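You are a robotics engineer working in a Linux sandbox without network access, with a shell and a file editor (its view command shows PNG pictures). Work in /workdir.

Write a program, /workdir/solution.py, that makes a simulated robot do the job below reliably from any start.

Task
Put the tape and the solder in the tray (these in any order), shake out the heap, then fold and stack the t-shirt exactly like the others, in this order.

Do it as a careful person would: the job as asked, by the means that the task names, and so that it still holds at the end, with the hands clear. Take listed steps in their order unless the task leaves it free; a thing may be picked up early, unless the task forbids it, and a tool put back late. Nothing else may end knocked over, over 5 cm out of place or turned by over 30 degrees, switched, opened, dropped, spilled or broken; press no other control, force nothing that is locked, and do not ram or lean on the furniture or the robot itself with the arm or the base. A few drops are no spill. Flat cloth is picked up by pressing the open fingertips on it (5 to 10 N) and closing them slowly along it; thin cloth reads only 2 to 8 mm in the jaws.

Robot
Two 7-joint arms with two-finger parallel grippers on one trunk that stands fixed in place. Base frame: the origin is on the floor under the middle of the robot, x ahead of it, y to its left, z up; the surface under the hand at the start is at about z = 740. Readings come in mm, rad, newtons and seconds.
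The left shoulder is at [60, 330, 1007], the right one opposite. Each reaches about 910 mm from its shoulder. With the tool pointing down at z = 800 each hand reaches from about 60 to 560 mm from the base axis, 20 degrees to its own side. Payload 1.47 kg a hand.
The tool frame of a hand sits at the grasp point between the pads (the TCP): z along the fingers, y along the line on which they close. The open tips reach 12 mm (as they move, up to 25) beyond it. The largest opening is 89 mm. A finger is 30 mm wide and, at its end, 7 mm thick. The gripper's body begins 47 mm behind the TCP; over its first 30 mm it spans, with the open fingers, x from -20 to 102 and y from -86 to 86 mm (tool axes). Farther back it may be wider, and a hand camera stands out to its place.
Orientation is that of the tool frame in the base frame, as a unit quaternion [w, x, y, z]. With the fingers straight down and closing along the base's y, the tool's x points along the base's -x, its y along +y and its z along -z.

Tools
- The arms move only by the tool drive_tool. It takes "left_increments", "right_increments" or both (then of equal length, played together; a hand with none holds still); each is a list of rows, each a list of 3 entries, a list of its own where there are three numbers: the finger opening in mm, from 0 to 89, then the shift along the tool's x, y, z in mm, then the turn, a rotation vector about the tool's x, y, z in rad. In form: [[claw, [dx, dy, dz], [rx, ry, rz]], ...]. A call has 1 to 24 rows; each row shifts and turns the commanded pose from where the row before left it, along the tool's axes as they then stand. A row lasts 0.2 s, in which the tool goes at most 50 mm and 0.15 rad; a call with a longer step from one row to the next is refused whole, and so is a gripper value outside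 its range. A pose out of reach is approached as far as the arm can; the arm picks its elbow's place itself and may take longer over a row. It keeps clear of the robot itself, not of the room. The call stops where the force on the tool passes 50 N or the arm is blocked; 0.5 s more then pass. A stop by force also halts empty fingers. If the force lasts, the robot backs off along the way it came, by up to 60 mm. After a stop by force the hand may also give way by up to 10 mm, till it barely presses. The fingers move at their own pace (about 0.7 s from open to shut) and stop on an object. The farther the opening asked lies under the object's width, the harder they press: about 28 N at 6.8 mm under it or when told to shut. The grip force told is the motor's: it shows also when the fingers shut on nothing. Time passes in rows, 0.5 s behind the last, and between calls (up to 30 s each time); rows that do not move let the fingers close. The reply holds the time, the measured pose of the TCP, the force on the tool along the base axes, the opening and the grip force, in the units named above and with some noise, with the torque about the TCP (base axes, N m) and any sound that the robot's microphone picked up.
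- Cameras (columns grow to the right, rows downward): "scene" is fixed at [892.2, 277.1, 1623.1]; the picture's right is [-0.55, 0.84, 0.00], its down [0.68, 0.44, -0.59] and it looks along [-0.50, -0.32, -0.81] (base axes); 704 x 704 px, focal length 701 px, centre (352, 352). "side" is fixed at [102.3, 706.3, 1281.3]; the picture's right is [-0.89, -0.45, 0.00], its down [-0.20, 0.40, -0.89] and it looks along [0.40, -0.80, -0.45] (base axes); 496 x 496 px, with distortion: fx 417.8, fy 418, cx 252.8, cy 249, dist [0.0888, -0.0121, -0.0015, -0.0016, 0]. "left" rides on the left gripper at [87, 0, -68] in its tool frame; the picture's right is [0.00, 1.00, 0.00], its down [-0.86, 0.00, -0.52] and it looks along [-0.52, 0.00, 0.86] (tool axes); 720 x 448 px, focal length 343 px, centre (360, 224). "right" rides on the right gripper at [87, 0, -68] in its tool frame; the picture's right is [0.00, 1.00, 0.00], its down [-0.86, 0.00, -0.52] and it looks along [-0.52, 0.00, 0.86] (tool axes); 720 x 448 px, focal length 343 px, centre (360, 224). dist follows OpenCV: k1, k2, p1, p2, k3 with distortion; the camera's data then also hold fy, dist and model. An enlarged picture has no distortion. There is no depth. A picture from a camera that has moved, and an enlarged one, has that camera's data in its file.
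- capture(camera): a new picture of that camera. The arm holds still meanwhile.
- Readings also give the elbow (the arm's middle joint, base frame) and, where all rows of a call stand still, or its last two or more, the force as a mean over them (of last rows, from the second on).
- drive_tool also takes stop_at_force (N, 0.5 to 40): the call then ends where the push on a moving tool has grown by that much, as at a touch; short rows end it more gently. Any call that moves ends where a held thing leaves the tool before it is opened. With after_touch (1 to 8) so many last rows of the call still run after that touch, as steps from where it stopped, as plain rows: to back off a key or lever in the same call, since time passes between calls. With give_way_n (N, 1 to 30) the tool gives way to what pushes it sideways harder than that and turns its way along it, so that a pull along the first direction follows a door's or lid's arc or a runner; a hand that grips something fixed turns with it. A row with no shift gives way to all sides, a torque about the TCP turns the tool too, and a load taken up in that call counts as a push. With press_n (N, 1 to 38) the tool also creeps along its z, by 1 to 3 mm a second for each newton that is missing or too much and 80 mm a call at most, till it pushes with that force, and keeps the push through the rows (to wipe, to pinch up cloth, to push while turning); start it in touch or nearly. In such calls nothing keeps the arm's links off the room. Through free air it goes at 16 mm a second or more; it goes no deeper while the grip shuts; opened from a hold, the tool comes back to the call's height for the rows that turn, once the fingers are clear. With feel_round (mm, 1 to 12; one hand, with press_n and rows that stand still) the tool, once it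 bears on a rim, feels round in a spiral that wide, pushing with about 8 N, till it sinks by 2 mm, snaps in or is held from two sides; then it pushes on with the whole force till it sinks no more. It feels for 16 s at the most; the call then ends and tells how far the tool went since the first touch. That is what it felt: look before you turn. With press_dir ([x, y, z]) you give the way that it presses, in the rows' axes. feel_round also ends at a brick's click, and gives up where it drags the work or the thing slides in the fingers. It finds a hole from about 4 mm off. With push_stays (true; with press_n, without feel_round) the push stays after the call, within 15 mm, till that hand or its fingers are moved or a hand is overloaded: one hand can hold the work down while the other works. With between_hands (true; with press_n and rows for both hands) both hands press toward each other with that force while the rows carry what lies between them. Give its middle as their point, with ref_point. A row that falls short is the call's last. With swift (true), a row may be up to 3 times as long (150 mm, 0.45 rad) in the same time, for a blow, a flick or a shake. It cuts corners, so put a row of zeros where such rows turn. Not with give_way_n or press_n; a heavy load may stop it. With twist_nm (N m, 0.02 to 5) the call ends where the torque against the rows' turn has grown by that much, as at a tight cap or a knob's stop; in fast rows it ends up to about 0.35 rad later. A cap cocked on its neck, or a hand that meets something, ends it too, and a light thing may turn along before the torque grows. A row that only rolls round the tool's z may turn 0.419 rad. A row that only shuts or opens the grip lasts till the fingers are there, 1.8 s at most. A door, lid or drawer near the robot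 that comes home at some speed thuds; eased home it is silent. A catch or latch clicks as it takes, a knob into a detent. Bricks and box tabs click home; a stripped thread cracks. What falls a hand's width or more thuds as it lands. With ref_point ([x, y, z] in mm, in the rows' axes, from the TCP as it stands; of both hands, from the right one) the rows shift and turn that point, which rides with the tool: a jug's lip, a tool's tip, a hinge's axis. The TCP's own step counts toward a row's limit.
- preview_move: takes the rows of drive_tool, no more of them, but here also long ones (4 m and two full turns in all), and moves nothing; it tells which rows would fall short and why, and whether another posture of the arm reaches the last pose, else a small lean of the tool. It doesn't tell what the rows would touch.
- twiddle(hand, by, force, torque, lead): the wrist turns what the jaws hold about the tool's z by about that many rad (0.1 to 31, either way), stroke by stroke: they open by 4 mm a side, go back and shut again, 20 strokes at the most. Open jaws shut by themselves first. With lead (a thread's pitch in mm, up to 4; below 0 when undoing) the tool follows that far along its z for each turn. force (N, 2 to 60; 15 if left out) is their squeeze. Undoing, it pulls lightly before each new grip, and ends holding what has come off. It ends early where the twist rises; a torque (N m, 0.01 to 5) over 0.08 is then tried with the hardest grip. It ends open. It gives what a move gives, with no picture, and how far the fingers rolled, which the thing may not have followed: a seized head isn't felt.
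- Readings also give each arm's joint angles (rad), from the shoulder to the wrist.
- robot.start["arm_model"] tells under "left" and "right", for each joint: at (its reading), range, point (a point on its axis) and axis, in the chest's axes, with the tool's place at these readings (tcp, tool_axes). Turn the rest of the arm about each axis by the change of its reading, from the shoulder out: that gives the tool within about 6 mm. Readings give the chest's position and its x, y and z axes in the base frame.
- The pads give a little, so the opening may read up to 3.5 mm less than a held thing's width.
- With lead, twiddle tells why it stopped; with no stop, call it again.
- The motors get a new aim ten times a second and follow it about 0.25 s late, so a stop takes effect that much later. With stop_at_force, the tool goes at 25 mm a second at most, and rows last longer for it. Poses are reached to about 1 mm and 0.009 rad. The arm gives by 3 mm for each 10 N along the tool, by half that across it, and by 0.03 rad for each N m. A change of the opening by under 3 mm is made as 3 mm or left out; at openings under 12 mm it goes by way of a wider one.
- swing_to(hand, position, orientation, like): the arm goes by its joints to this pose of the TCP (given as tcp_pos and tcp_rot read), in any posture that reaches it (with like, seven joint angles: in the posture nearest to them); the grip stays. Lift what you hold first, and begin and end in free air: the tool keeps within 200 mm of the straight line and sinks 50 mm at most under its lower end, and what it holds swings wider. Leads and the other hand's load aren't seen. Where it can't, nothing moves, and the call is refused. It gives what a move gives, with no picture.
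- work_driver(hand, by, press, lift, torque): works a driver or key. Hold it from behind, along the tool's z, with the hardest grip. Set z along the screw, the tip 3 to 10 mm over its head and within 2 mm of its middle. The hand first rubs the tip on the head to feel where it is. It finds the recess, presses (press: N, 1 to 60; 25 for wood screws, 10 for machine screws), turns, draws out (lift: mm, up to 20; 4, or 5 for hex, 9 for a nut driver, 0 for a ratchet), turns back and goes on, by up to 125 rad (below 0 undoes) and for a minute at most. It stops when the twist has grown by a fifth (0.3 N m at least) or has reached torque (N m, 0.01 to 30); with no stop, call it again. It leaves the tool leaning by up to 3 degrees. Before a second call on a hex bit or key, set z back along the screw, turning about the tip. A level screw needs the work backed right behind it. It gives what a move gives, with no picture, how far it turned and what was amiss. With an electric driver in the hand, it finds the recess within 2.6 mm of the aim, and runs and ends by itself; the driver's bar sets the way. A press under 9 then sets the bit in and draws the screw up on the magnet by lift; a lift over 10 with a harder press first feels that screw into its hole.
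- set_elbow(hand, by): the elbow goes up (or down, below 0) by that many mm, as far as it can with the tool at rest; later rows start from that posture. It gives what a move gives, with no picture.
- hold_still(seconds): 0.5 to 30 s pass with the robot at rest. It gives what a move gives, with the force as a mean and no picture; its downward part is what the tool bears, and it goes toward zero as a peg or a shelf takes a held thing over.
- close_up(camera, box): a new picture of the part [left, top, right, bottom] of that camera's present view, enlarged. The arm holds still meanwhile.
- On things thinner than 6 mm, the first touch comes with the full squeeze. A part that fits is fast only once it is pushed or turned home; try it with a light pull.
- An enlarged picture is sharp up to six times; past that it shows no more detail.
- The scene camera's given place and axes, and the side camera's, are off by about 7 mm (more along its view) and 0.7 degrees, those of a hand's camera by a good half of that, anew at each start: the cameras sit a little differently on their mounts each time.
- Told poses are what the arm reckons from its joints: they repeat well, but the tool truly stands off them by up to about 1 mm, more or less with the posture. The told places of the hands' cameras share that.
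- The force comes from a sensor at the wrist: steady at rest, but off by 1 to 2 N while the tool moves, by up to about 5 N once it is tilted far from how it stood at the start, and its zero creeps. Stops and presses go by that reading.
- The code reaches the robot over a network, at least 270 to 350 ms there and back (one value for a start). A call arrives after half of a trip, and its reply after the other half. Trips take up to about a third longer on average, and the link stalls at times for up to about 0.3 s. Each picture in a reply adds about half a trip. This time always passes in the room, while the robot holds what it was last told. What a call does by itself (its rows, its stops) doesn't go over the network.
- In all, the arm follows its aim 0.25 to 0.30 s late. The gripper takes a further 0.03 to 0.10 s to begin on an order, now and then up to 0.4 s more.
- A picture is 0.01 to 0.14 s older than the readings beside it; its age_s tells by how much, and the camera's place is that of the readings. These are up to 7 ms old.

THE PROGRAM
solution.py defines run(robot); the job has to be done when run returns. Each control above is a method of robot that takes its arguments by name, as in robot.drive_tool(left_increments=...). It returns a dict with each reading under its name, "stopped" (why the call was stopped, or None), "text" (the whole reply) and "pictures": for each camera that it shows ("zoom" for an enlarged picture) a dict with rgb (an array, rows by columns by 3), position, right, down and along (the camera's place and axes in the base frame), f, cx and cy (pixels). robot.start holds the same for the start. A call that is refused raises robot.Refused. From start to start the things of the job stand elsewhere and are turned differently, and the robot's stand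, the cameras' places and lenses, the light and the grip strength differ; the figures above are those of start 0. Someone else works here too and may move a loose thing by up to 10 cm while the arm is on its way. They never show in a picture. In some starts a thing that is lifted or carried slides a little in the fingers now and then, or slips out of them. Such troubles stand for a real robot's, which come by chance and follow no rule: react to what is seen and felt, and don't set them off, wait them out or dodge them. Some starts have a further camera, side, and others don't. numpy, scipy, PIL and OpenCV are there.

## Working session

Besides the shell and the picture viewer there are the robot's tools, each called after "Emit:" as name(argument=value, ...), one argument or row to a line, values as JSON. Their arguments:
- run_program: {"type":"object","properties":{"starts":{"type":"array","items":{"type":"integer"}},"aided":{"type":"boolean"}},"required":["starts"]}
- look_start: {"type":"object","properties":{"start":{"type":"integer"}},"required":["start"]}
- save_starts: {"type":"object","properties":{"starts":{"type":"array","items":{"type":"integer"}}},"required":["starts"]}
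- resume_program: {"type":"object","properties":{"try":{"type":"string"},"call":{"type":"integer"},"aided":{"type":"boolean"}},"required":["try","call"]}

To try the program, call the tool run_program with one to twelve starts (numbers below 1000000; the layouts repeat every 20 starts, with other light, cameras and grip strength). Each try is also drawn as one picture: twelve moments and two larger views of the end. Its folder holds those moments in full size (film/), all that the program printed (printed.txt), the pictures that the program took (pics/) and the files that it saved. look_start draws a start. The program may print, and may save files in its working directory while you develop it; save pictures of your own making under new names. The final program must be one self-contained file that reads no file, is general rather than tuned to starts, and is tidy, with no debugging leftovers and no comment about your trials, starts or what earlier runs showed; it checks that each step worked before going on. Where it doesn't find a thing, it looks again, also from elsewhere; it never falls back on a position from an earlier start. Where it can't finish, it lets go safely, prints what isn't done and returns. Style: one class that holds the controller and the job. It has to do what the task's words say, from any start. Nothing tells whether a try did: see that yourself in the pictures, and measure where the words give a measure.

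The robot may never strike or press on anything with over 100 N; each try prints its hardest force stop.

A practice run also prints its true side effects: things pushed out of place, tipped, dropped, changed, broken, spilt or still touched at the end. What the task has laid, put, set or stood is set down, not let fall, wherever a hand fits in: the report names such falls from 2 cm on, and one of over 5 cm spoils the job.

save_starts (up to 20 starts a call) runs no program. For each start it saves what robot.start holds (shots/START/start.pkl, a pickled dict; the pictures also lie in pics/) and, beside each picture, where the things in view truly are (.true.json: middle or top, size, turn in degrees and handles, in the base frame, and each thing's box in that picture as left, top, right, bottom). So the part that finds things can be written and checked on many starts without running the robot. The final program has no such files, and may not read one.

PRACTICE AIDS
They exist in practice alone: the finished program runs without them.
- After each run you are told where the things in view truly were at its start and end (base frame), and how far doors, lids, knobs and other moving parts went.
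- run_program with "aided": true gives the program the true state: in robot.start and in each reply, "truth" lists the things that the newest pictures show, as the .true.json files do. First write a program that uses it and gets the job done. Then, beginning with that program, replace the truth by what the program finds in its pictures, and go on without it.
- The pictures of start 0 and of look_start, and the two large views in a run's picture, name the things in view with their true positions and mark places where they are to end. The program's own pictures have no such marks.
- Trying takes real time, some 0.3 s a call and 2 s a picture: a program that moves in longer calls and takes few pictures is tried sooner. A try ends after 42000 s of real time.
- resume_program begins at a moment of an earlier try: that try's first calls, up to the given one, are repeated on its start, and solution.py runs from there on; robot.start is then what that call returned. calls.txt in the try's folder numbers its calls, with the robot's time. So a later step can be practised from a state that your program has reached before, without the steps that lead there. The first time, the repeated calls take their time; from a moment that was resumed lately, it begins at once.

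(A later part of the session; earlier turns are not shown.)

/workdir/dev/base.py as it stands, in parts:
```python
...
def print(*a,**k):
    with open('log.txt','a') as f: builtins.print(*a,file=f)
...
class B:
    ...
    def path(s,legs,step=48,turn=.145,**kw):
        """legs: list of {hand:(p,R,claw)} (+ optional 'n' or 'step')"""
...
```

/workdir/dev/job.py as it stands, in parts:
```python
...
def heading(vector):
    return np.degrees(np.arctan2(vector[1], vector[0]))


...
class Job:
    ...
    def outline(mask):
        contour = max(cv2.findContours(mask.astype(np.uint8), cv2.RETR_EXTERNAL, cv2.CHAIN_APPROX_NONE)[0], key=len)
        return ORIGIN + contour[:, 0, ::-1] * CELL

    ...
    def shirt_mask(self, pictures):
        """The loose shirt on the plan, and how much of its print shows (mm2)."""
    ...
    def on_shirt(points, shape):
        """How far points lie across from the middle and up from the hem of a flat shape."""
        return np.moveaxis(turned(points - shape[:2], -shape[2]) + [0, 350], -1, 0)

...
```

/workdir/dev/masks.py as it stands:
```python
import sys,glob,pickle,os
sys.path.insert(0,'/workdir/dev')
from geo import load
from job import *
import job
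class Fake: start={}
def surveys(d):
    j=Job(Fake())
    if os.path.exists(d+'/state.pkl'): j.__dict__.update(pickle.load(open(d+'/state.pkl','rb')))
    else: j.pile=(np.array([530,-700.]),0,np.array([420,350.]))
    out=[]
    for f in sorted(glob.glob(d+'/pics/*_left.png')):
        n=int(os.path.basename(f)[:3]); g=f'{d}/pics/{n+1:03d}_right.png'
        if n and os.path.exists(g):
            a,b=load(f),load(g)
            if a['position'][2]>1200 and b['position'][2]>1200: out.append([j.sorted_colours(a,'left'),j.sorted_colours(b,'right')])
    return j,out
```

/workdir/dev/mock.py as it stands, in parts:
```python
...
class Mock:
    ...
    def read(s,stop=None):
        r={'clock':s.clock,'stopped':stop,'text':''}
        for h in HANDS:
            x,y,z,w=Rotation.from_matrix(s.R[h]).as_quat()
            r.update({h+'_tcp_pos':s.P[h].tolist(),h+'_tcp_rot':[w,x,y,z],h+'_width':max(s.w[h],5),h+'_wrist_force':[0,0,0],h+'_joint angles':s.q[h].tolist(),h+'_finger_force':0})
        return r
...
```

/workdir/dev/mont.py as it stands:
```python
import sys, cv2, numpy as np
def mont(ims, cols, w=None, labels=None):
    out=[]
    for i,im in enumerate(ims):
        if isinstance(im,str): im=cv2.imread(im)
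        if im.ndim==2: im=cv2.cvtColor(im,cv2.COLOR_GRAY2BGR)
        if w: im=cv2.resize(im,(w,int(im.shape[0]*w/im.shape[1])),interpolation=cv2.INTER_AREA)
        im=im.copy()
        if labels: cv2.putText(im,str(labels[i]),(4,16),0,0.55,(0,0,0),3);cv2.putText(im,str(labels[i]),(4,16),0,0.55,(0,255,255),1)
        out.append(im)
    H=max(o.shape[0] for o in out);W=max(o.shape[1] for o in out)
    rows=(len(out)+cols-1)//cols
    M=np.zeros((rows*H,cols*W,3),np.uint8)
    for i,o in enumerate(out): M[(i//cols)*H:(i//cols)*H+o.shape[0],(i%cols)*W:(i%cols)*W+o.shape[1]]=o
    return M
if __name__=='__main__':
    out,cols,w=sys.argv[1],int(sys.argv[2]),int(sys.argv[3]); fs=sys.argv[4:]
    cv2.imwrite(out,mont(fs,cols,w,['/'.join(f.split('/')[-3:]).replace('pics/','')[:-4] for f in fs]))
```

```bash
cd /workdir; sed -n 700,982p dev/job.py
```

```text
    def shake(self, top, reach):
        """Lift the shirt by two corners and draw it taut; gives legs that shake it, and a maker of further legs."""
        twists = self.span()[3]
        self.go(*self.hoist(top, 90, reach), step=80, swift=True)
        radius = self.tauten(240) / 2 - 5

        def leg(x, z, step):
            return self.pair([x, MIDLINE, z], 90, radius, twists, step=step)

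        return radius, leg, [leg(*top[::2], 50), *self.shakes({hand: top + [0, radius * SIDE[hand], 0] for hand in HANDS}, 2)]

    def lay_out(self):
        """Shake the shirt by its cuffs and lay it toward the robot; gives the corners of its hem."""
        _, leg, shakes = self.shake(np.array([520, MIDLINE, 1440]), 260)
        self.go(*shakes, leg(670, 1420, 52), leg(820, 1380, 54), leg(825, 1330, 55), leg(800, 1260, 80),
                leg(650, 1130, 70), leg(480, 950, 85), leg(400, TABLE + 36, 60), swift=True)
        self.check_hold(*HANDS)
        self.let_go(*HANDS)
        return self.hem_grips(self.survey()[0])

    def hem_grips(self, mask):
        hem = np.percentile(PLAN[mask][:, 0], 97)
        tips = [self.tip_near(mask, [hem, MIDLINE + 240 * side], 45 * side, 120) for side in (1, -1)]
        if np.any(abs(tips[0] - tips[1] - [0, 470]) > [130, 80]):
            raise Trouble("the corners of the hem do not lie free")
        return [self.in_reach(hand, self.inside(mask, tip, 24)[0]) for hand, tip in zip(HANDS, tips)]

    def drape(self):
        """Shake the shirt by its hem, let it hang before the table and draw it up over the edge like a tablecloth."""
        radius, leg, shakes = self.shake(np.array([340, MIDLINE, 1470]), 195)
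        way = ((240, 1290), (420, 1220), (590, 1060), (730, 880))
        ends = [np.array([HEM - 26, MIDLINE + SIDE[hand] * radius]) for hand in HANDS]
        leans = [self.pinch_lean(hand, end, 0) for hand, end in zip(HANDS, ends)]
        self.go(*shakes, leg(240, 1470, 25), *(leg(x, z, 45) for x, z in way),
                *({hand: self.touching(end, *lean, 0, lift) for hand, end, lean in zip(HANDS, ends, leans)}
                  for lift in (25, 6)), step=40, swift=True)
        self.check_hold(*HANDS)
        self.let_go(*HANDS)

    def flat_shape(self, mask):
        """The shape of the shirt if it lies flat and straight, hem away, with at most its sleeves' ends turned in."""
        if mask.sum() * CELL ** 2 < 295000:
            return None
        shape = np.array([HEM - 350, MIDLINE, 90, 0, 900])
        for _ in range(2):
            across, up = self.on_shirt(self.outline(mask), shape)
            sides = [(abs(up - 190) < 150) & (across * side > 0) for side in (1, -1)]
            hem = (abs(across) < 120) & (up < 150)
            if min(part.sum() for part in sides + [hem]) < 60:
                return None
            slope, offset = np.mean([np.polyfit(up[part], across[part], 1) for part in sides], 0)
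            middle = 350 + np.median(up[hem])
            shape = np.array([*self.placed([offset + slope * middle, middle], shape), shape[2] - np.degrees(slope), 0, 900])
        across, up = self.on_shirt(PLAN, shape)
        model = self.layers(shape, ORIGIN, CELL, mask.shape) > 0
        sleeves = model & (abs(across) > PATTERN["armpit"][0]) & (up > 350)
        wrong = (model != mask) & (PLAN[..., 0] > NEAR_EDGE) & ~sleeves
        smooth = ndimage.distance_transform_edt(wrong).max() * CELL < 21
        in_place = abs(shape[2] - 90) < 6 and np.all(abs(self.placed([0, 0], shape) - [HEM - 8, MIDLINE]) < 32)
        return shape if smooth and in_place and min(across[mask].max(), -across[mask].min()) > 260 else None

    def face_down(self, shape, letters):
        """Whether the part of a shape that is not turned over by its crease shows the shirt's back."""
        print_turned_over = np.array([0, 140]) @ unit(shape[3]) > shape[4]
        return (letters > 1500) == print_turned_over

    def shake_out(self):
        """Shake the shirt out until it lies ready for folding, face down; gives its mask and its shape."""
        troubled, misses = False, 0
        for _ in range(24):
            mask, letters = self.survey()
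            shape = self.flat_shape(mask)
            if shape is not None and letters < 1500:
                return mask, shape
            shape, match = self.fit_shape(mask) if shape is None else (shape, 1)
            sleeves = self.sleeve_ends(mask, shape) if match > 0.75 else []
            try:
                if match > 0.86 and len(sleeves) == 2 and norm(sleeves[0] - sleeves[1]) > 560 and not troubled:
                    order = 1 if self.face_down(shape, letters) else -1
                    self.take_sleeves([self.inside(mask, tip, 20)[0] for tip in sleeves[::order]])
                    self.pinch_pair(self.lay_out(), 44)
                    self.drape()
                    misses = 0
                else:
                    misses += 1
                    self.shake_loose(mask, self.loose_corners(mask, sleeves)[misses % 2 if misses > 2 else 0])
                troubled = False
            except Trouble as trouble:
                print(f"shaking out: {trouble}")
                troubled = True
                self.set_down()
        raise Trouble("the shirt would not lie flat")

    # ---------------------------------------------------------------- folding

    def turn_over(self, starts, ends, leans, lift=8, most=300):
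        """Carry what the hands hold from its starts to its ends, just so high that the cloth below hangs slack."""
        legs = []
        for part, rise in ((0.5, 0.46), (0.66, 0.34), (1, 0)):
            legs.append({})
            for hand, end in ends.items():
                start, (goal, axes, _) = at(starts[hand], TABLE + 30), self.touching(end, *leans[hand], 0, lift)
                turn = Rotation.from_matrix(self.axes(hand).T @ axes).as_rotvec() * part ** 2
                legs[-1][hand] = (start + (goal - start) * part + [0, 0, min(most, rise * norm(goal - start))],
                                  self.axes(hand) @ Rotation.from_rotvec(turn).as_matrix(), None)
        self.go(*legs, step=40)
        self.check_hold(*ends)

    def fold_side(self, mask, shape, side):
        """Fold a side of the flat shirt in, with its sleeve, by the corner of the hem and the sleeve's end."""
        far, near = HANDS[::side]
        out, up = unit(shape[2]) * side, unit(shape[2] + 90)
        sleeve = self.tip_near(mask, self.placed([320 * side, 520], shape), heading(out - 0.2 * up), 90)
        corner = self.tip_near(mask, self.placed([PATTERN["hem"][0] * side, 0], shape), heading(out - up))
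        grips = {far: corner - out * 12 + up * 20, near: self.inside(mask, sleeve, 18)[0]}
        ends = {hand: grips[hand] + out * (2 * (CREASES[0] - (grips[hand] - shape[:2]) @ out) + slack)
                for hand, slack in ((far, 0), (near, 58))}
        nearer = self.in_reach(far, ends[far]) - ends[far]
        grips[far], ends[far] = grips[far] + nearer, ends[far] + nearer
        self.pinch({near: (grips[near], heading(out))}, 40,
                   before=[{near: ([400, -40 * side, 950], tool(80 * side, 5), None), "step": 90}], over=70)
        way = [{near: (at(grips[near] + (ends[near] - grips[near]) * part, TABLE + z), tool(heading(out), 40), None)}
               for part, z in ((0.17, 85), (0.34, 100), (0.5, 85))]
        self.pinch({far: (grips[far], shape[2] - 90)}, 40, -1.5, {far: -out}, way)
        self.call("set_elbow", hand=far, by=100)
        self.turn_over(grips, ends, {far: self.pinch_lean(far, ends[far], shape[2] - 90), near: (heading(out), 22)},
                       most=105)
        self.let_go(far, sweep=-out * 10)
        aside = np.array([640, 260 * side, 1000])
        self.move(far, aside, self.easy(far, aside), step=90, swift=True)
        self.let_go(near)

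    def fold_hem(self, mask, shape):
        """Fold the lower part of the narrowed shirt up onto its shoulders."""
        up, grips, drift, ends = unit(shape[2] + 90), {}, {}, {}
        for hand in HANDS:
            out = unit(shape[2]) * SIDE[hand]
            tip = self.tip_near(mask, self.placed([SIDE[hand] * FOLDED[1] / 2, 0], shape), heading(out - up))
            grips[hand], drift[hand] = self.in_reach(hand, tip - out * 14 + up * 18), -out
            ends[hand] = grips[hand] - out * 18 + up * 2 * (CREASES[1] - self.on_shirt(grips[hand], shape)[1])
        self.pinch({hand: (grips[hand], shape[2] - 90) for hand in HANDS}, 44, 1, drift)
        self.turn_over({hand: self.pos(hand) for hand in HANDS}, ends, {hand: (shape[2] - 90, 10) for hand in HANDS}, 30)
        self.let_go(*HANDS)

    def side_edge(self, mask, shape, side):
        """How far from the shirt's middle its edge runs on one side: at the least, typically and at the most."""
        across, up = self.on_shirt(self.outline(mask), shape)
        return np.percentile(side * across[(side * across > 60) & (up > 60) & (up < 570)], [5, 50, 98])

    def fold(self, mask, shape):
        """Fold the flat shirt to the size of those on the pile; gives its mask."""
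        for side in (1, -1):
            self.fold_side(mask, shape, side)
            mask, _ = self.survey()
            least, _, most = self.side_edge(mask, shape, side) - FOLDED[1] / 2
            if least < -45 or most > 35:
                raise Trouble("a side did not fold straight")
        self.fold_hem(mask, shape)
        mask, _ = self.survey()
        if mask.sum() * CELL ** 2 > 1.1 * np.prod(FOLDED):
            raise Trouble("the hem did not fold over")
        return mask

    # ---------------------------------------------------------------- stacking

    def fetch_pile(self, goal):
        """Draw the pile along under the pressed fingertips, until it is seen near the goal."""
        for _ in range(4):
            centre, angle, size = self.find_pile()
            self.pile_home = self.pile_home or (centre, angle)
            if norm(centre - goal) < 30:
                return
            end, end_angle = goal + (goal - centre) / norm(goal - centre) * 20, np.clip(angle, -2, 6)
            self.move("right", at(centre, PILE_TOP + 30), tool(angle), 89)
            self.move("right", at(centre, PILE_TOP), step=8, stop_at_force=4)
            low = self.pos("right")[2] - 3
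            self.go({"right": (at(centre, low), None, None)}, {"right": (at(end, low), tool(end_angle), None)},
                    step=25, press_n=10)
            self.move("right", self.pos("right") + [0, 0, 60])
            self.pile = (goal, end_angle, size)
        raise Trouble("the pile could not be brought within reach of both hands")

    def return_pile(self):
        """Push the pile by its lowest shirt, with both fingertips, until it is seen where it was."""
        home, home_angle = self.pile_home
        for _ in range(5):
            centre, angle, size = self.find_pile(PILE_TOP + 5)
            way = home - centre
            if norm(way) < 25:
                return
            slant = wrap(heading(way) - angle, 90)
            inward = heading(way) - slant
            depth = FOLDED[int(abs(wrap(inward - angle, 180)) > 45)] / 2
            end = home - way / norm(way) * (70 if norm(way) > 150 else 5)
            turn = np.clip(home_angle - angle, -norm(way) / 25, norm(way) / 25)

            def behind(middle, turn, gap, z):
                point = middle - turned([depth + 18 + gap, depth * np.tan(np.radians(slant))], inward + turn)
                return {"right": (at(point, z), tool(inward + turn + 180, -10), 76)}

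            self.go(behind(centre, 0, 40, 920), behind(centre, 0, 40, TABLE + 36))
            self.go(behind(centre, 0, 40, TABLE + 10), step=8, stop_at_force=3)
            z = self.pos("right")[2] + 3
            self.go(behind(centre, 0, 0, z), behind(end, turn, 0, z), behind(end, turn, 40, z),
                    dict(behind(end, turn, 40, 900), step=48), step=22)
            self.pile = (end, angle + turn, size)
        raise Trouble("the pile is not back in its place")

    def stack(self, mask):
        """Hang the folded shirt by its fold and lay it onto the pile, the collar first."""
        middle = PLAN[mask].mean(0)
        tips = [self.tip_near(mask, middle + [170, 140 * SIDE[hand]], 45 * SIDE[hand], 120) for hand in HANDS]
        across = heading(tips[0] - tips[1])
        back = unit(across + 90)
        self.pinch({hand: (tip + back * 14 - unit(across) * SIDE[hand] * 22, across + 180) for hand, tip in zip(HANDS, tips)},
                   60, 4, {hand: back for hand in HANDS})
        start, across, radius, twists = self.span()
        centre, angle, _ = self.pile
        end = centre - unit(angle) * (FOLDED[0] / 2 - 45)
        legs = [self.pair(start + [-40, 0, 150], across, radius, twists),
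                self.pair(at(start[:2] - [20, 0], PILE_TOP + 420), across, radius + 2, twists)]
        for out, height, step in ((335, 410, 36), (335, 360, 12), (280, 315, 20), (185, 222, 25), (85, 125, 25), (0, 45, 25)):
            legs.append(self.pair(at(end + unit(angle) * out, PILE_TOP + height), angle + 90, radius + 2, twists, step=step))
        self.go(*legs)
        self.check_hold(*HANDS)
        self.let_go(*HANDS)

    def overhang(self):
        """By how much the shirt on the pile juts out over the pile's far, left, near and right edge."""
        centre, angle, size = self.pile
        self.move("right", at(centre - [45, 0], 1210), tool(0, 32), 89, step=90, swift=True)
        mask = ndimage.binary_opening(self.plan(self.picture("right"), "cloth", PILE_TOP + 7) > 0.5, iterations=3)
        edge = turned(self.outline(self.blobs(mask, 1)[0]) - centre, -angle)
        return np.concatenate([edge.max(0) - size / 2, -edge.min(0) - size / 2])

    # ---------------------------------------------------------------- the job

    def do_shirt(self):
        for _ in range(3):
            try:
                mask = self.fold(*self.shake_out())
                self.fetch_pile(np.array([480, self.outline(mask)[:, 1].min() - 205]))
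                self.stack(self.survey()[0])
                self.move("left", [440, 150, 1150], tool(-10, 30), step=90, swift=True)
                print("overhang", self.overhang())
                return
            except Trouble as trouble:
                print(f"shirt: {trouble}")
                self.set_down()
                if self.pile_home:
                    self.return_pile()
        raise Trouble("the shirt is not folded and stacked")

    def attempt(self, step, *arguments):
        """Do a step; if it fails, say so and free the hands."""
        try:
            step(*arguments)
            return True
        except Trouble as trouble:
            print(f"Not done: {trouble}")
            return False

    def prepare(self):
        self.swing("left", [480, 300, 1080], 0, 25)
        self.swing("right", [450, -200, 1100], 20, 25)
        for name in SMALL:
            self.stow(name)
        self.find_pile()
        self.tray_home = self.find_tray()
        self.slide_tray(*TRAY_PARKED)

    def run(self):
        if self.attempt(self.prepare):
            self.attempt(self.do_shirt)
        if self.pile_home:
            self.attempt(self.return_pile)
        if self.tray_home:
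            self.attempt(self.slide_tray, *self.tray_home)


def run(robot):
    Job(robot).run()
```

```bash
cd /workdir; cat dev/brief.sh; cat dev/stages.py dev/overall.py dev/sees.py dev/show.py; ls runs | tail -30; nproc; df -h /workdir | tail -1
```

```text
cd /workdir; for d in runs/$1_*; do echo "== $d"; grep -h "^start\|^end\|mask\|fit\|##\|flat\|taut \|edge\|pile \[\|change_hands/let\|lay_out/let\|drape/let" $d/log.txt | sed -e 's/^[0-9]* \([a-z_]*\)\/let_go.* c\([0-9]*\)\..*/>\1@\2/' -e 's/\(taut [0-9]*\)\..*/\1/' -e 's/ letters \([0-9]*\)\.0/ L\1/' -e 's/ area / /' | cut -c1-${2:-90} | tr '\n' ';' | sed 's/   */ /g; s/, /,/g'; echo; done
"""stages.py out run... : flat / sides folded / hem folded, in the shirt's own axes"""
import sys,re; sys.path.insert(0,'/workdir/dev')
from dataset import *
from mont import mont
def view(j,pics,shape,z):
    u,v=np.meshgrid(np.arange(230,-230,-1.25),np.arange(-30,720,1.25)); P=j.placed(np.stack([u,v],-1),shape)
    acc=0;W=0
    for p in pics:
        eye=np.array(p['position']); ray=np.dstack([P,np.full(P.shape[:2],z)])-eye; d=ray@np.array(p['along'])
        mx=(p['f']*(ray@np.array(p['right']))/d+p['cx']-.5).astype(np.float32); my=(p['f']*(ray@np.array(p['down']))/d+p['cy']-.5).astype(np.float32)
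        ok=cv2.remap((p['cloth']|p['table']|p['letters']).astype(np.float32),mx,my,cv2.INTER_LINEAR)+1e-3
        w=ok**3/(1+(norm(P-eye[:2])/(eye[2]-TABLE))**2)**12; acc=acc+cv2.remap(p['rgb'],mx,my,cv2.INTER_CUBIC)*w[...,None]; W=W+w
    im=np.clip(((acc/W[...,None])/255.)**1.2*380,0,255).astype(np.uint8)[...,::-1].copy()
    for a in (-143,0,143): cv2.line(im,(int((230-a)/1.25),0),(int((230-a)/1.25),700),(255,255,0),1)
    return im
if __name__=='__main__':
    ims=[];labs=[]
    for run in sys.argv[3:]:
        L=open(f'runs/{run}/log.txt').read(); shape=np.array(eval(re.findall(r'flat (\[.*\])',L)[-1]))
        j,S=surveys('runs/'+run); n=1 if 'overhang' in L else 0
        st={'f':(-4,744),'l':(-3,750),'s':(-2,752),'h':(-1,765)}
        for c in sys.argv[2]:
            ims.append(view(j,S[st[c][0]-n],shape,st[c][1])); labs.append(run[9:]+c+' %.1f'%shape[2])
    cv2.imwrite(sys.argv[1],mont(ims,min(8,len(ims)),200 if len(ims)>5 else None,labs))
"""overall.py batch: overlays of every stacked shirt of a batch on its pile's nominal box, with the state before stacking"""
import sys; sys.path.insert(0,'/workdir/dev')
from over import *
import re,os
def pairs(d):
    fs=sorted(glob.glob(d+'/pics/*_right.png')); j=Job(Fake()); near=[]
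    for f in fs:
        p=load(f)
        if abs(p['position'][2]-1313)<8 and -470<p['position'][1]<-280: near.append(f)
    return near[:2] if len(near)>=2 else None
ims=[];labs=[]
for d in sorted(sum((glob.glob('runs/'+b+'*') for b in sys.argv[2:]),[])):
    pr=pairs(d)
    if not pr: continue
    j=Job(Fake()); p0,p1=(j.sorted_colours(load(f),'right') for f in pr); got=pile_of(j,p0)
    if got is None: continue
    c,a,sz=got; im=frame_view(p1,c,a,790); im=np.clip((im/255.)**1.15*330,0,255).astype(np.uint8)
    for m,col in ((0,(255,255,0)),(25,(0,255,255)),(-25,(255,128,0))):
        h=np.array([186,143])+m; cv2.rectangle(im,(int((220-h[1])/.8),int((250-h[0])/.8)),(int((220+h[1])/.8),int((250+h[0])/.8)),col,1)
    ims.append(im[20:-20,30:-30]); labs.append(d[5:])
cv2.imwrite(sys.argv[1],mont(ims,4,400,labs))
import sys,glob,cv2; sys.path.insert(0,'/workdir/dev')
from mont import mont
import numpy as np
# sees.py out cols run:first-last[:step] ...
ims=[];labs=[]
for a in sys.argv[3:]:
    d,r=a.split(':',1); 
    for part in r.split(','):
        p=[int(v) for v in part.split('-')]
        for k in range(p[0],p[-1]+1):
            im=cv2.imread(f'/workdir/runs/{d}/see{k:02d}.png')
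            if im is None: continue
            im=im[50:,:480]; ims.append(np.clip((im/255.)**1.1*300,0,255).astype(np.uint8)); labs.append(f'{d[-3:]} {k}')
cols=int(sys.argv[2]); w=1600//cols
ims=[cv2.resize(i,(min(w,480),int(i.shape[0]*min(w,480)/480)),interpolation=cv2.INTER_AREA) for i in ims]
cv2.imwrite(sys.argv[1],mont(ims,cols,None,labs))
import sys,glob,time
sys.path.insert(0,'/workdir/dev')
from geo import load
from mont import mont
import job as J
from job import *
class Fake:
    start={}
def rgbplan(j,pics,z=744):
    acc=0;W=0
    for p in pics:
        eye=np.array(p['position']); w=1/(1+(norm(PLAN-eye[:2])/(eye[2]-TABLE))**2)**8
        q=dict(p,ok=cv2.erode((p['cloth']|p['table']|p['tray']|p['letters']|p['tape']).astype(np.uint8),np.ones((1,1)))+1e-4)
        w=w*j.plan(q,'ok',z)**3; acc=acc+j.plan(p,'rgb',z)*w[...,None]; W=W+w
    return (acc/(W[...,None]+1e-30)).astype(np.uint8)[...,::-1].copy()
def px(P): return np.round((np.asarray(P)-ORIGIN)/CELL).astype(np.int32)[...,::-1]
def draw(j,im,mask=None,shape=None,pts=()):
    im=im.copy()
    if mask is not None: im[mask&~ndimage.binary_erosion(mask)]=(255,255,255)
    if shape is not None:
        half=np.array(list(PATTERN.values()),float); ring=np.vstack([half,half[::-1]*[-1,1],half[:1]])
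        d=np.vstack([np.linspace(a,b,30) for a,b in zip(ring,ring[1:])])
        cv2.polylines(im,[np.ascontiguousarray(px(j.placed(d,shape)))],True,(255,255,0),1)
    for p in pts: cv2.circle(im,tuple(int(v) for v in px(p[:2])),4,(0,255,0),1)
    return np.ascontiguousarray(im[::-1,::-1])
if __name__=='__main__':
    ims=[];labs=[]
    for d in sys.argv[2:]:
        j=Job(Fake()); j.pile=(np.array([530,-700.]),0,np.array([420,350.]))
        pics=[j.sorted_colours(load(sorted(glob.glob(f'{d}/pics/*_{c}.png'))[-1]),c) for c in HANDS]
        t=time.time(); m,L=j.shirt_mask(pics); s,q=j.fit_shape(m)
        print(d,np.round(s),round(q,3),L,m.sum()*4,round(time.time()-t,1))
        ims.append(draw(j,rgbplan(j,pics),m,s)[40:,:540]); labs.append(d.split('/')[-1]+' %.2f'%q)
    cv2.imwrite(sys.argv[1],mont(ims,3,None,labs))
030_start0
030_start2
030_start5
030_start9
031_start0
031_start4
031_start5
031_start7
031_start8
031_start9
032_start1
032_start10
032_start12
032_start15
032_start2
032_start4
032_start6
032_start7
033_start0
033_start1
033_start12
033_start14
033_start16
033_start19
033_start2
033_start3
033_start4
033_start6
033_start7
033_start8
2
/dev/vda        252G  3.1G   79G   4% /
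```

```bash
cd /workdir; python3 dev/overall.py view/o.png 033; python3 dev/stages.py view/s.png fsh 033_start1 033_start6; bash dev/brief.sh 033 70 | cut -c1-900
```

```text
== runs/033_start0
start 11:32:31; pile [521,-696] 6.4 [357,282] [([522,-691,769],None)]; mask 1 41584 L0; fit [770,-225,2,0,0] 0.247; mask 2 77752 L0; taut 738; mask 3 113080 L0; fit [802,-130,356,0,0] 0.621; mask 4 50276 L0; taut 422; mask 5 129540 L0; fit [568,-119,148,360,2] 0.687; mask 6 95244 L4148; taut 719; mask 7 189256 L2532; fit [805,-80,325,34,10] 0.931; mask 8 94244 L24; taut 735; mask 9 216336 L0; fit [681,-129,129,227,91] 0.936; mask 10 100032 L0; taut 728; mask 11 195624 L0; fit [755,-160,210,152,40] 0.929; mask 12 93988 L0; taut 603; mask 13 180328 L0; fit [779,-87,122,239,27] 0.866; taut 670;>lay_out@436; mask 14 274128 L6528; taut 459;>drape@470; mask 15 318812 L6792; flat [552.7,-7.4,88.2,0.0,900.0]; mask 16 90092 L0; taut 689; mask 17 203044 L6552; fit [749,-98,124,236,67] 0.91;>change_hands@548; taut 680;>lay_out@575; mask 18 249712 L12; taut 462;>drape@605; mask 19 322260 L4; flat [5
== runs/033_start1
start 11:32:45;## tape: the grip is empty; pile [541,-684] 2.3 [357,281] [([544,-685,769],None)]; mask 1 41044 L0; fit [533,-227,3,180,0] 0.242; mask 2 86336 L0; taut 718; mask 3 227736 L0; fit [671,-120,128,226,106] 0.941; taut 642;>lay_out@200; mask 4 232808 L0; taut 472;>drape@235; mask 5 316016 L0; flat [556.4,-19.4,93.4,0.0,900.0]; mask 6 244540 L0; edge 1 [129,139,142]; mask 7 173036 L0; edge -1 [125,135,144]; mask 8 82656 L0; pile [540,-685] 2.1 [355,281] [([544,-685,769],None)]; pile [485,-385] 3.0 [356,281] [([487,-384,769],None)]; mask 9 82760 L0;## overhang [-0.96172005 20.77214961 11.09624403 23.27239051]; pile [477,-388] 4.5 [367,325] [([487,-384,769],None)]; pile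 [529,-621] 5.2 [367,325] [([538,-617,769],None)]; pile [544,-685] 5.9 [367,326] [([554,-680,769],None)];end 12:17:14;
== runs/033_start12
start 11:32:44;## solder: stopped in row 5 (right hand): the held thing left the tool; pile [547,-713] 2.6 [361,285] [([543,-713,769],None)]; mask 1 49068 L0; fit [691,-339,104,180,0] 0.292; mask 2 92152 L0; taut 747; mask 3 228996 L0; fit [719,-129,132,228,98] 0.962; taut 703;>lay_out@210; mask 4 260576 L0; taut 450;>drape@239; mask 5 314268 L76; flat [554.3,-22.0,90.2,0.0,900.0]; mask 6 236240 L80; edge 1 [119,127,132]; mask 7 169920 L0; edge -1 [131,144,161]; mask 8 83628 L0; pile [546,-713] 3.4 [360,286] [([543,-713,769],None)]; pile [484,-398] 3.2 [361,284] [([480,-398,769],None)]; mask 9 83596 L0;## overhang [19.09012374 9.21754243 -2.84355706 24.1541548 ]; pile [497,-407] 1.5 [380,312] [([480,-398,769],None)]; pile [527,-656] 2.5 [379,312] [([511,-646,769],None)]; pile [540,-716] 2.5 [377,312] [([524,-707,769],None)];end 12:17:00;
== runs/033_start14
start 11:32:30;## solder: stopped in row 11 (right hand): the held thing left the too;## Not done: the solder is not in the tray;end 11:34:51;
== runs/033_start16
start 11:32:32;## solder: the grip is empty; pile [505,-729] 3.2 [358,282] [([505,-729,769],None)]; mask 1 43644 L476; fit [684,-111,74,360,0] 0.258; mask 2 46256 L0; taut 436; mask 3 138508 L0; fit [549,-114,240,251,11] 0.701; mask 4 120336 L0; taut 744; mask 5 219064 L5932; fit [719,-118,127,233,85] 0.958;>change_hands@239; taut 600;>lay_out@267; mask 6 226372 L2360; taut 459;>drape@297; mask 7 320560 L20; flat [564.0,-24.5,89.9,0.0,900.0]; mask 8 238768 L56; edge 1 [118,125,133]; mask 9 172564 L4; edge -1 [125,145,162]; mask 10 86292 L60; pile [504,-730] 3.5 [356,282] [([505,-729,769],None)];## shirt: stopped in row 2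 (right hand): the held thing left the tool;;## Not done: the pile was not found;## Not done: the pile was not found;## tray: the fingers met something;end 12:25:13;
== runs/033_start19
start 11:32:45;## tape: stopped in row 5 (right hand): the held thing left the tool; ;## solder: stopped in row 11 (right hand): the held thing left the too; pile [535,-727] 2.3 [354,281] [([537,-726,769],None)]; mask 1 47220 L0; fit [672,-337,98,180,-1] 0.281; mask 2 104076 L0; taut 750; mask 3 227396 L0; fit [696,-135,133,225,95] 0.95; taut 681;>lay_out@228; mask 4 252236 L0; taut 459;>drape@257; mask 5 318152 L48; flat [552.1,-32.4,92.8,0.0,900.0]; mask 6 237160 L56; edge 1 [119,125,128]; mask 7 166992 L60; edge -1 [125,140,148]; mask 8 80324 L220; pile [533,-726] 2.3 [356,280] [([537,-726,769],None)]; pile [483,-389] 1.8 [354,279] [([487,-386,769],None)]; mask 9 80552 L284;## overhang [15.208252 20.75742077 6.34871387 15.03226799]; pile [487,-387] 2.4 [376,316] [([487,-386,769],None)]; pile [524,-656] 3.9 [375,319] [([524,-657,769],None)]; pile [537,-720] 5.7 [376,316] [([538,-720,76
== runs/033_start2
start 11:32:46; pile [549,-668] -0.4 [359,282] [([547,-666,769],None)]; mask 1 44012 L528; fit [648,-360,98,180,0] 0.263; mask 2 37468 L0; taut 393; mask 3 121040 L476; fit [567,-121,237,256,17] 0.639; mask 4 120304 L0; taut 766; mask 5 217528 L6688; fit [710,-129,130,230,85] 0.954;>change_hands@218; taut 621;>lay_out@247; mask 6 223888 L4460; taut 463;>drape@281; mask 7 323812 L0; flat [572.4,-24.0,86.8,0.0,900.0]; mask 8 243492 L60; edge 1 [103,123,135]; mask 9 175896 L36; edge -1 [134,142,162]; mask 10 93080 L12; pile [549,-668] 0.0 [358,280] [([547,-666,769],None)]; pile [481,-382] -0.4 [359,282] [([481,-379,769],None)]; mask 11 93064 L12;## overhang [11.0069145 5.65453135 -3.56826387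 8.51776013]; pile [489,-384] 0.0 [366,296] [([481,-379,769],None)]; pile [531,-604] 2.5 [368,298] [([522,-600,769],None)]; pile [548,-669] 2.5 [368,298] [([539,-664,769],None)];## tray: the fingers met 
== runs/033_start3
start 11:32:32; pile [533,-702] -3.7 [355,281] [([536,-704,769],None)]; mask 1 40824 L0; fit [750,-229,1,360,0] 0.242; mask 2 77912 L0; taut 708; mask 3 224944 L0; fit [678,-133,128,227,99] 0.952; taut 679;>lay_out@181; mask 4 247892 L0; taut 460;>drape@215; mask 5 318184 L104; flat [553.0,-23.5,90.6,0.0,900.0]; mask 6 246764 L268; edge 1 [133,143,146]; mask 7 173272 L188; edge -1 [125,133,140]; mask 8 88932 L140; pile [533,-703] -3.7 [355,281] [([536,-704,769],None)];## shirt: stopped in row 2 (right hand): the held thing left the tool;;## Not done: the pile was not found;## Not done: the pile was not found;end 12:09:52;
== runs/033_start4
start 11:32:32; pile [501,-671] 1.1 [362,286] [([500,-671,769],None)]; mask 1 44936 L608; fit [684,-107,74,0,1] 0.268; mask 2 37768 L0; taut 389; mask 3 115376 L1032; fit [778,-318,140,180,1] 0.614; mask 4 87140 L0; taut 747; mask 5 215760 L4988; fit [719,-136,131,230,81] 0.96;>change_hands@220; taut 573;>lay_out@245; mask 6 213540 L3280; taut 451;>drape@278; mask 7 314724 L0; flat [562.2,-2.5,88.2,0.0,900.0]; mask 8 237588 L0; edge 1 [116,124,127]; mask 9 158312 L0; edge -1 [119,123,129]; mask 10 78816 L0; pile [501,-672] 0.5 [362,285] [([500,-671,769],None)]; pile [485,-365] 0.0 [362,286] [([483,-363,769],None)]; mask 11 79088 L0;## overhang [22. 8. 0. 0.]; pile [496,-361] 0.0 [384,298] [([483,-363,769],None)]; pile [506,-596] 0.6 [388,297] [([491,-598,769],None)]; pile [500,-659] 0.6 [386,298] [([487,-662,769],None)];## tray: the left hand fell short;## tray: the left hand fell short;
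== runs/033_start6
start 11:32:32; pile [536,-671] 13.8 [356,282] [([537,-670,769],None)]; mask 1 46920 L424; fit [663,-105,84,0,-1] 0.279; mask 2 94224 L928; taut 716; mask 3 122380 L5088; fit [837,-105,173,180,0] 0.694; mask 4 80416 L0; taut 639; mask 5 215140 L0; fit [707,-117,130,229,95] 0.896; taut 630;>lay_out@229; mask 6 224888 L0; taut 425;>drape@260; mask 7 308292 L124; flat [559.4,1.7,87.1,0.0,900.0]; mask 8 234984 L88; edge 1 [112,133,138]; mask 9 178480 L28; edge -1 [126,155,173]; mask 10 89096 L0; pile [536,-671] 13.7 [357,280] [([537,-670,769],None)]; pile [481,-367] 4.2 [356,281] [([482,-367,769],None)]; mask 11 89000 L0;## overhang [17.40860624 9.32083847 -1.19684176 30.93651103]; pile [491,-373] 0.0 [370,318] [([482,-367,769],None)]; pile [519,-607] 9.0 [372,319] [([511,-604,769],None)]; pile [530,-673] 8.9 [371,318] [([520,-669,769],None)];## tray: the left hand fell short;## tray: the le
== runs/033_start7
start 11:32:45; pile [546,-693] 6.2 [358,283] [([551,-691,769],None)]; mask 1 47604 L0; fit [696,-341,98,180,0] 0.285; mask 2 95820 L0; taut 753; mask 3 225220 L0; fit [705,-126,129,230,100] 0.959; taut 679;>lay_out@186; mask 4 259140 L0; taut 457;>drape@219; mask 5 313652 L4; flat [553.1,-27.1,91.5,0.0,900.0]; mask 6 232156 L8; edge 1 [110,125,130]; mask 7 165792 L0; edge -1 [132,141,145]; mask 8 83392 L0; pile [547,-694] 6.6 [358,283] [([551,-691,769],None)]; pile [478,-387] 5.6 [358,281] [([483,-386,769],None)]; mask 9 83244 L0;## overhang [19.08014089 20.48800552 8.1563697 7.4282218 ]; pile [482,-382] 4.7 [388,306] [([483,-386,769],None)]; pile [529,-619] 6.8 [386,306] [([530,-624,769],None)]; pile [543,-686] 8.1 [385,307] [([545,-689,769],None)];end 12:17:01;
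== runs/033_start8
start 11:32:46; pile [526,-669] 0.0 [356,282] [([525,-668,769],None)]; mask 1 47196 L444; fit [655,-103,278,180,0] 0.28;## shaking out: the right hand holds no cloth; mask 2 47120 L420; fit [657,-110,87,0,1] 0.279; mask 3 82432 L2016; taut 750; mask 4 216124 L0; fit [731,-133,126,233,85] 0.942; taut 667;>lay_out@197; mask 5 263624 L0; taut 466;>drape@227; mask 6 315592 L328; flat [548.2,-14.2,87.8,0.0,900.0]; mask 7 245488 L196; edge 1 [125,139,146]; mask 8 175156 L92; edge -1 [132,143,146]; mask 9 84508 L188; pile [526,-669] 0.0 [356,282] [([525,-668,769],None)]; pile [481,-379] -1.1 [357,282] [([481,-377,769],None)]; mask 10 84432 L196;## overhang [13.69565723 9.24367154 6.07439708 26.97631908]; pile [480,-388] -2.6 [378,315] [([481,-377,769],None)]; pile [510,-610] -0.9 [373,315] [([508,-599,769],None)]; pile [519,-675] -1.6 [375,315] [([517,-664,769],None)];## tray: the fingers met s
```

View /workdir/view/o.png

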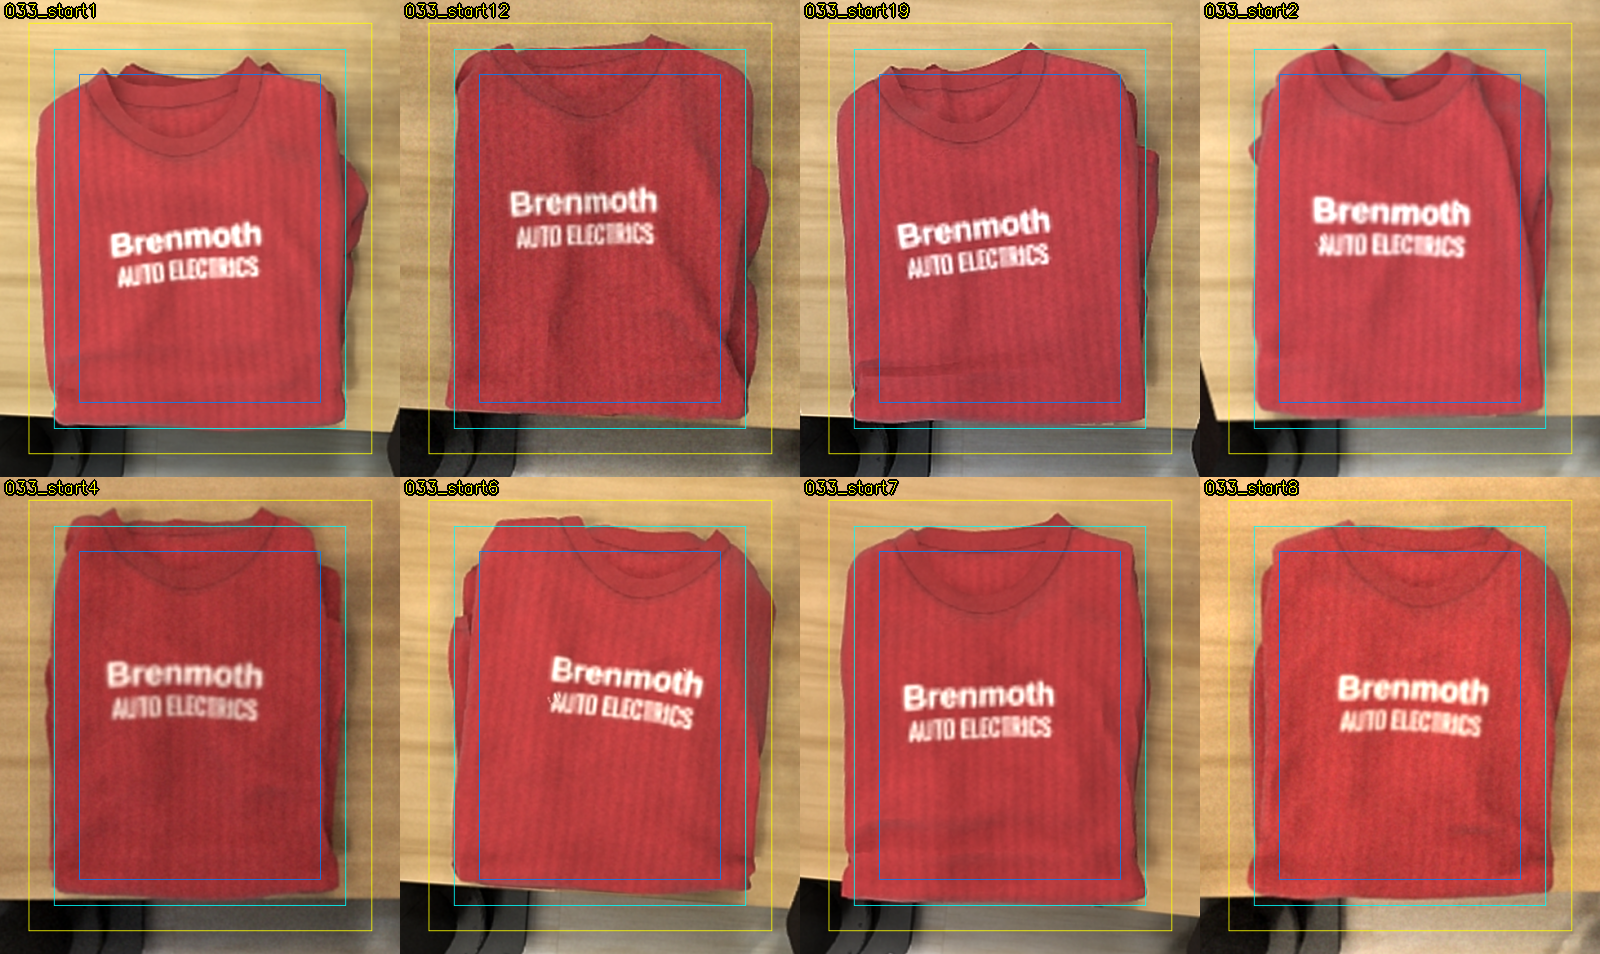

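View /workdir/view/s.png

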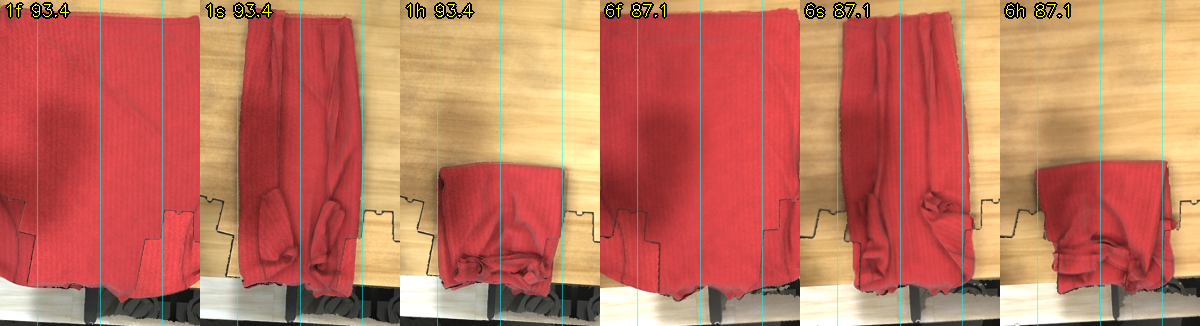

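```bash
cd /workdir; cat dev/dataset.py | head -50; cat dev/over.py; cat > /tmp/shear.py <<'E'
import sys,re; sys.path.insert(0,'/workdir/dev')
from dataset import *
tilt={1:4.6,19:6,6:-6,8:-2.3,7:1.5,12:1.2,2:-1.5,4:-1.1}
for k,t in tilt.items():
    run='033_start%d'%k
    L=open(f'runs/{run}/log.txt').read(); shape=np.array(eval(re.findall(r'flat (\[.*\])',L)[-1]))
    j,S=surveys('runs/'+run)
    out=[]
    masks=[j.shirt_mask(p)[0] for p in S[-6:]]
    ar=[m.sum()*4 for m in masks]
    i=max(n for n,a in enumerate(ar) if a>300000)
    def hem(m,lo,hi,w):
        a,u=j.on_shirt(j.outline(m),shape); s=(abs(a)<w)&(u>lo)&(u<hi); p=np.polyfit(a[s],u[s],1); return np.degrees(p[0]),p[1]
    a,u=j.on_shirt(j.outline(masks[i]),shape)
    necks=[]
    for sd in (1,-1):
        s=(abs(a*sd-76)<50)&(u>500); n=np.argmax(u[s]); necks.append((a[s][n],u[s][n]))
    necks=np.array(necks)
    print(k,'print',t,'head',shape[2],'hem(shirt axes) %.1f %.0f'%hem(masks[i],-100,100,200),'fold %.1f %.0f'%hem(masks[i+3],200,400,110),'neck',np.round(necks).tolist(),'%.1f'%heading(necks[0]-necks[1]))
E
python3 /tmp/shear.py
```

```text
"""labelled surveys: run, k, mask, letters mask, truth -> dev/data.pkl (incremental)"""
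import sys,re,ast; sys.path.insert(0,'/workdir/dev')
from masks import *
import show
F='/workdir/dev/data.pkl'
def load_all(): return pickle.load(open(F,'rb')) if os.path.exists(F) else []
un=lambda m:np.unpackbits(m)[:PLAN.shape[0]*PLAN.shape[1]].reshape(PLAN.shape[:2])>0
if __name__=='__main__':
    D=load_all(); done={d['run'] for d in D}
    for run in sys.argv[1:]:
        run=run.rstrip('/').split('/')[-1]
        if run in done or not os.path.exists(f'runs/{run}/log.txt'): continue
        labs=[];truth=None;caps=[];last=''
        for l in open(f'runs/{run}/log.txt'):
            if 'own_corners' in l: truth=ast.literal_eval(l.strip())
            elif 'capture' in l: caps.append('left' if 'left' in l else 'right')
            elif re.match(r'\d+ \w+/',l):
                m=re.search(r'(shake_loose|lay_out|drape|draw_out|fold_side|fold_hem|set_down)/let_go',l)
                if m: last=m.group(1)
                if 'survey' not in l: caps=[]
            elif l.startswith('   mask'):
                if caps[-2:]==['left','right']: labs.append((int(l.split()[1]),int(l.split()[3]),truth,last)); last=''
                caps=[]
        j,S=surveys('runs/'+run)
        if not os.path.exists(f'runs/{run}/state.pkl'): continue
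        first=[l for l in open(f'runs/{run}/log.txt') if l.startswith('   pile [')]
        if first:
            n=[float(x) for x in re.findall(r'-?\d+\.?\d*',first[0])[:5]]; j.pile=(np.array(n[:2]),n[2],np.array(n[3:5]))
        print(run,len(labs),len(S))
        if len(labs)!=len(S): continue
        for (k,area,truth,last),p in zip(labs,S):
            try: m,L=j.shirt_mask(p)
            except Trouble: continue
            if abs(m.sum()*4-area)>6000: continue
            white=np.zeros(m.shape,bool)
            for q in p: white|=j.plan(q,'letters',TABLE+4)>.5
            white&=ndimage.binary_erosion(m,iterations=5)
            D.append(dict(run=run,k=k,mask=np.packbits(m),white=np.packbits(white),truth=truth,last=last,jpg=cv2.imencode('.jpg',show.rgbplan(j,p))[1]))
    pickle.dump(D,open(F,'wb')); print(len(D))
"""over.py out  pile_pic shirt_pic [more pairs]: shirt picture in the pile's frame with the pile's outline"""
import sys; sys.path.insert(0,'/workdir/dev')
from show import *
def frame_view(p,c,a,z,s=0.8):
    u,v=np.meshgrid(np.arange(220,-220,-s),np.arange(250,-250,-s)); P=c+turned(np.stack([v,u],-1),a)
    ray=np.dstack([P,np.full(P.shape[:2],z)])-np.array(p['position']); d=ray@np.array(p['along'])
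    mx=p['f']*(ray@np.array(p['right']))/d+p['cx']-.5; my=p['f']*(ray@np.array(p['down']))/d+p['cy']-.5
    return cv2.remap(p['rgb'],mx.astype(np.float32),my.astype(np.float32),cv2.INTER_CUBIC)[...,::-1].copy()
def pile_of(j,p,z=769):
    best=None
    for blob in j.blobs(ndimage.binary_opening(j.plan(p,'cloth',z)>.5,iterations=3),3):
        c,s,a=cv2.minAreaRect(j.outline(blob).astype(np.float32))
        if 260<min(s)<350 and 340<max(s)<440: return np.array(c),wrap(a,90),np.array([max(s),min(s)])
def overlay(f0,f1,z=785):
    j=Job(Fake()); p0,p1=(j.sorted_colours(load(f),'right') for f in (f0,f1)); c,a,sz=pile_of(j,p0)
    im=frame_view(p1,c,a,z); im=np.clip((im/255.)**1.15*330,0,255).astype(np.uint8)
    for m,col in ((0,(255,255,0)),(15,(0,255,255)),(-25,(255,128,0))):
        h=sz/2+m; cv2.rectangle(im,(int((220-h[1])/.8),int((250-h[0])/.8)),(int((220+h[1])/.8),int((250+h[0])/.8)),col,1)
    return im,sz
if __name__=='__main__':
    ims=[];labs=[]
    for f0,f1 in zip(sys.argv[2::2],sys.argv[3::2]):
        im,sz=overlay(f0,f1); ims.append(im); labs.append(f1[5:-4]+str(np.round(sz)))
    cv2.imwrite(sys.argv[1],mont(ims,3,None,labs))Traceback (most recent call last):
  File "/tmp/shear.py", line 11, in <module>
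    i=max(n for n,a in enumerate(ar) if a>300000)
ValueError: max() iterable argument is empty
```

```bash
cd /workdir; sed -i 's/^    out=\[\]/    n=[float(x) for x in re.findall(r"-?\\d+\\.?\\d*",[l for l in L.split("\\n") if l.startswith("   pile [")][0])[:5]]; j.pile=(np.array(n[:2]),n[2],np.array(n[3:5]))/; s/    i=max(n for/    print(ar); i=max(n for/' /tmp/shear.py; python3 /tmp/shear.py; cat dev/masks.py
```

```text
[np.int64(232808), np.int64(316016), np.int64(244540), np.int64(173036), np.int64(82656), np.int64(103008)]
1 print 4.6 head 93.4 hem(shirt axes) -3.6 2 fold -0.5 345 neck [[48.0, 636.0], [-52.0, 666.0]] -16.6
[np.int64(252236), np.int64(318152), np.int64(237160), np.int64(166992), np.int64(80324), np.int64(104912)]
19 print 6 head 92.8 hem(shirt axes) -0.8 -0 fold 3.9 347 neck [[77.0, 645.0], [-60.0, 667.0]] -9.4
[np.int64(224888), np.int64(308292), np.int64(234984), np.int64(178480), np.int64(89096), np.int64(103168)]
6 print -6 head 87.1 hem(shirt axes) 1.2 -1 fold 3.0 340 neck [[48.0, 664.0], [-87.0, 659.0]] 2.1
[np.int64(263624), np.int64(315592), np.int64(245488), np.int64(175156), np.int64(84508), np.int64(101424)]
8 print -2.3 head 87.8 hem(shirt axes) 3.8 -3 fold -0.5 333 neck [[55.0, 649.0], [-63.0, 652.0]] -1.7
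[np.int64(225220), np.int64(259140), np.int64(313652), np.int64(232156), np.int64(83392), np.int64(104768)]
import sys,glob,pickle,os
sys.path.insert(0,'/workdir/dev')
from geo import load
from job import *
import job
class Fake: start={}
def surveys(d):
    j=Job(Fake())
    if os.path.exists(d+'/state.pkl'): j.__dict__.update(pickle.load(open(d+'/state.pkl','rb')))
    else: j.pile=(np.array([530,-700.]),0,np.array([420,350.]))
    out=[]
    for f in sorted(glob.glob(d+'/pics/*_left.png')):
        n=int(os.path.basename(f)[:3]); g=f'{d}/pics/{n+1:03d}_right.png'
        if n and os.path.exists(g):
            a,b=load(f),load(g)
            if a['position'][2]>1200 and b['position'][2]>1200: out.append([j.sorted_colours(a,'left'),j.sorted_colours(b,'right')])
    return j,outTraceback (most recent call last):
  File "/tmp/shear.py", line 19, in <module>
    print(k,'print',t,'head',shape[2],'hem(shirt axes) %.1f %.0f'%hem(masks[i],-100,100,200),'fold %.1f %.0f'%hem(masks[i+3],200,400,110),'neck',np.round(necks).tolist(),'%.1f'%heading(necks[0]-necks[1]))
                                                                                                              ~~~^^^^^^^^^^^^^^^^^^^^^^^^
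  File "/tmp/shear.py", line 13, in hem
    a,u=j.on_shirt(j.outline(m),shape); s=(abs(a)<w)&(u>lo)&(u<hi); p=np.polyfit(a[s],u[s],1); return np.degrees(p[0]),p[1]
                                                                      ~~~~~~~~~~^^^^^^^^^^^^^
    raise TypeError("expected non-empty vector for x")
TypeError: expected non-empty vector for x
```

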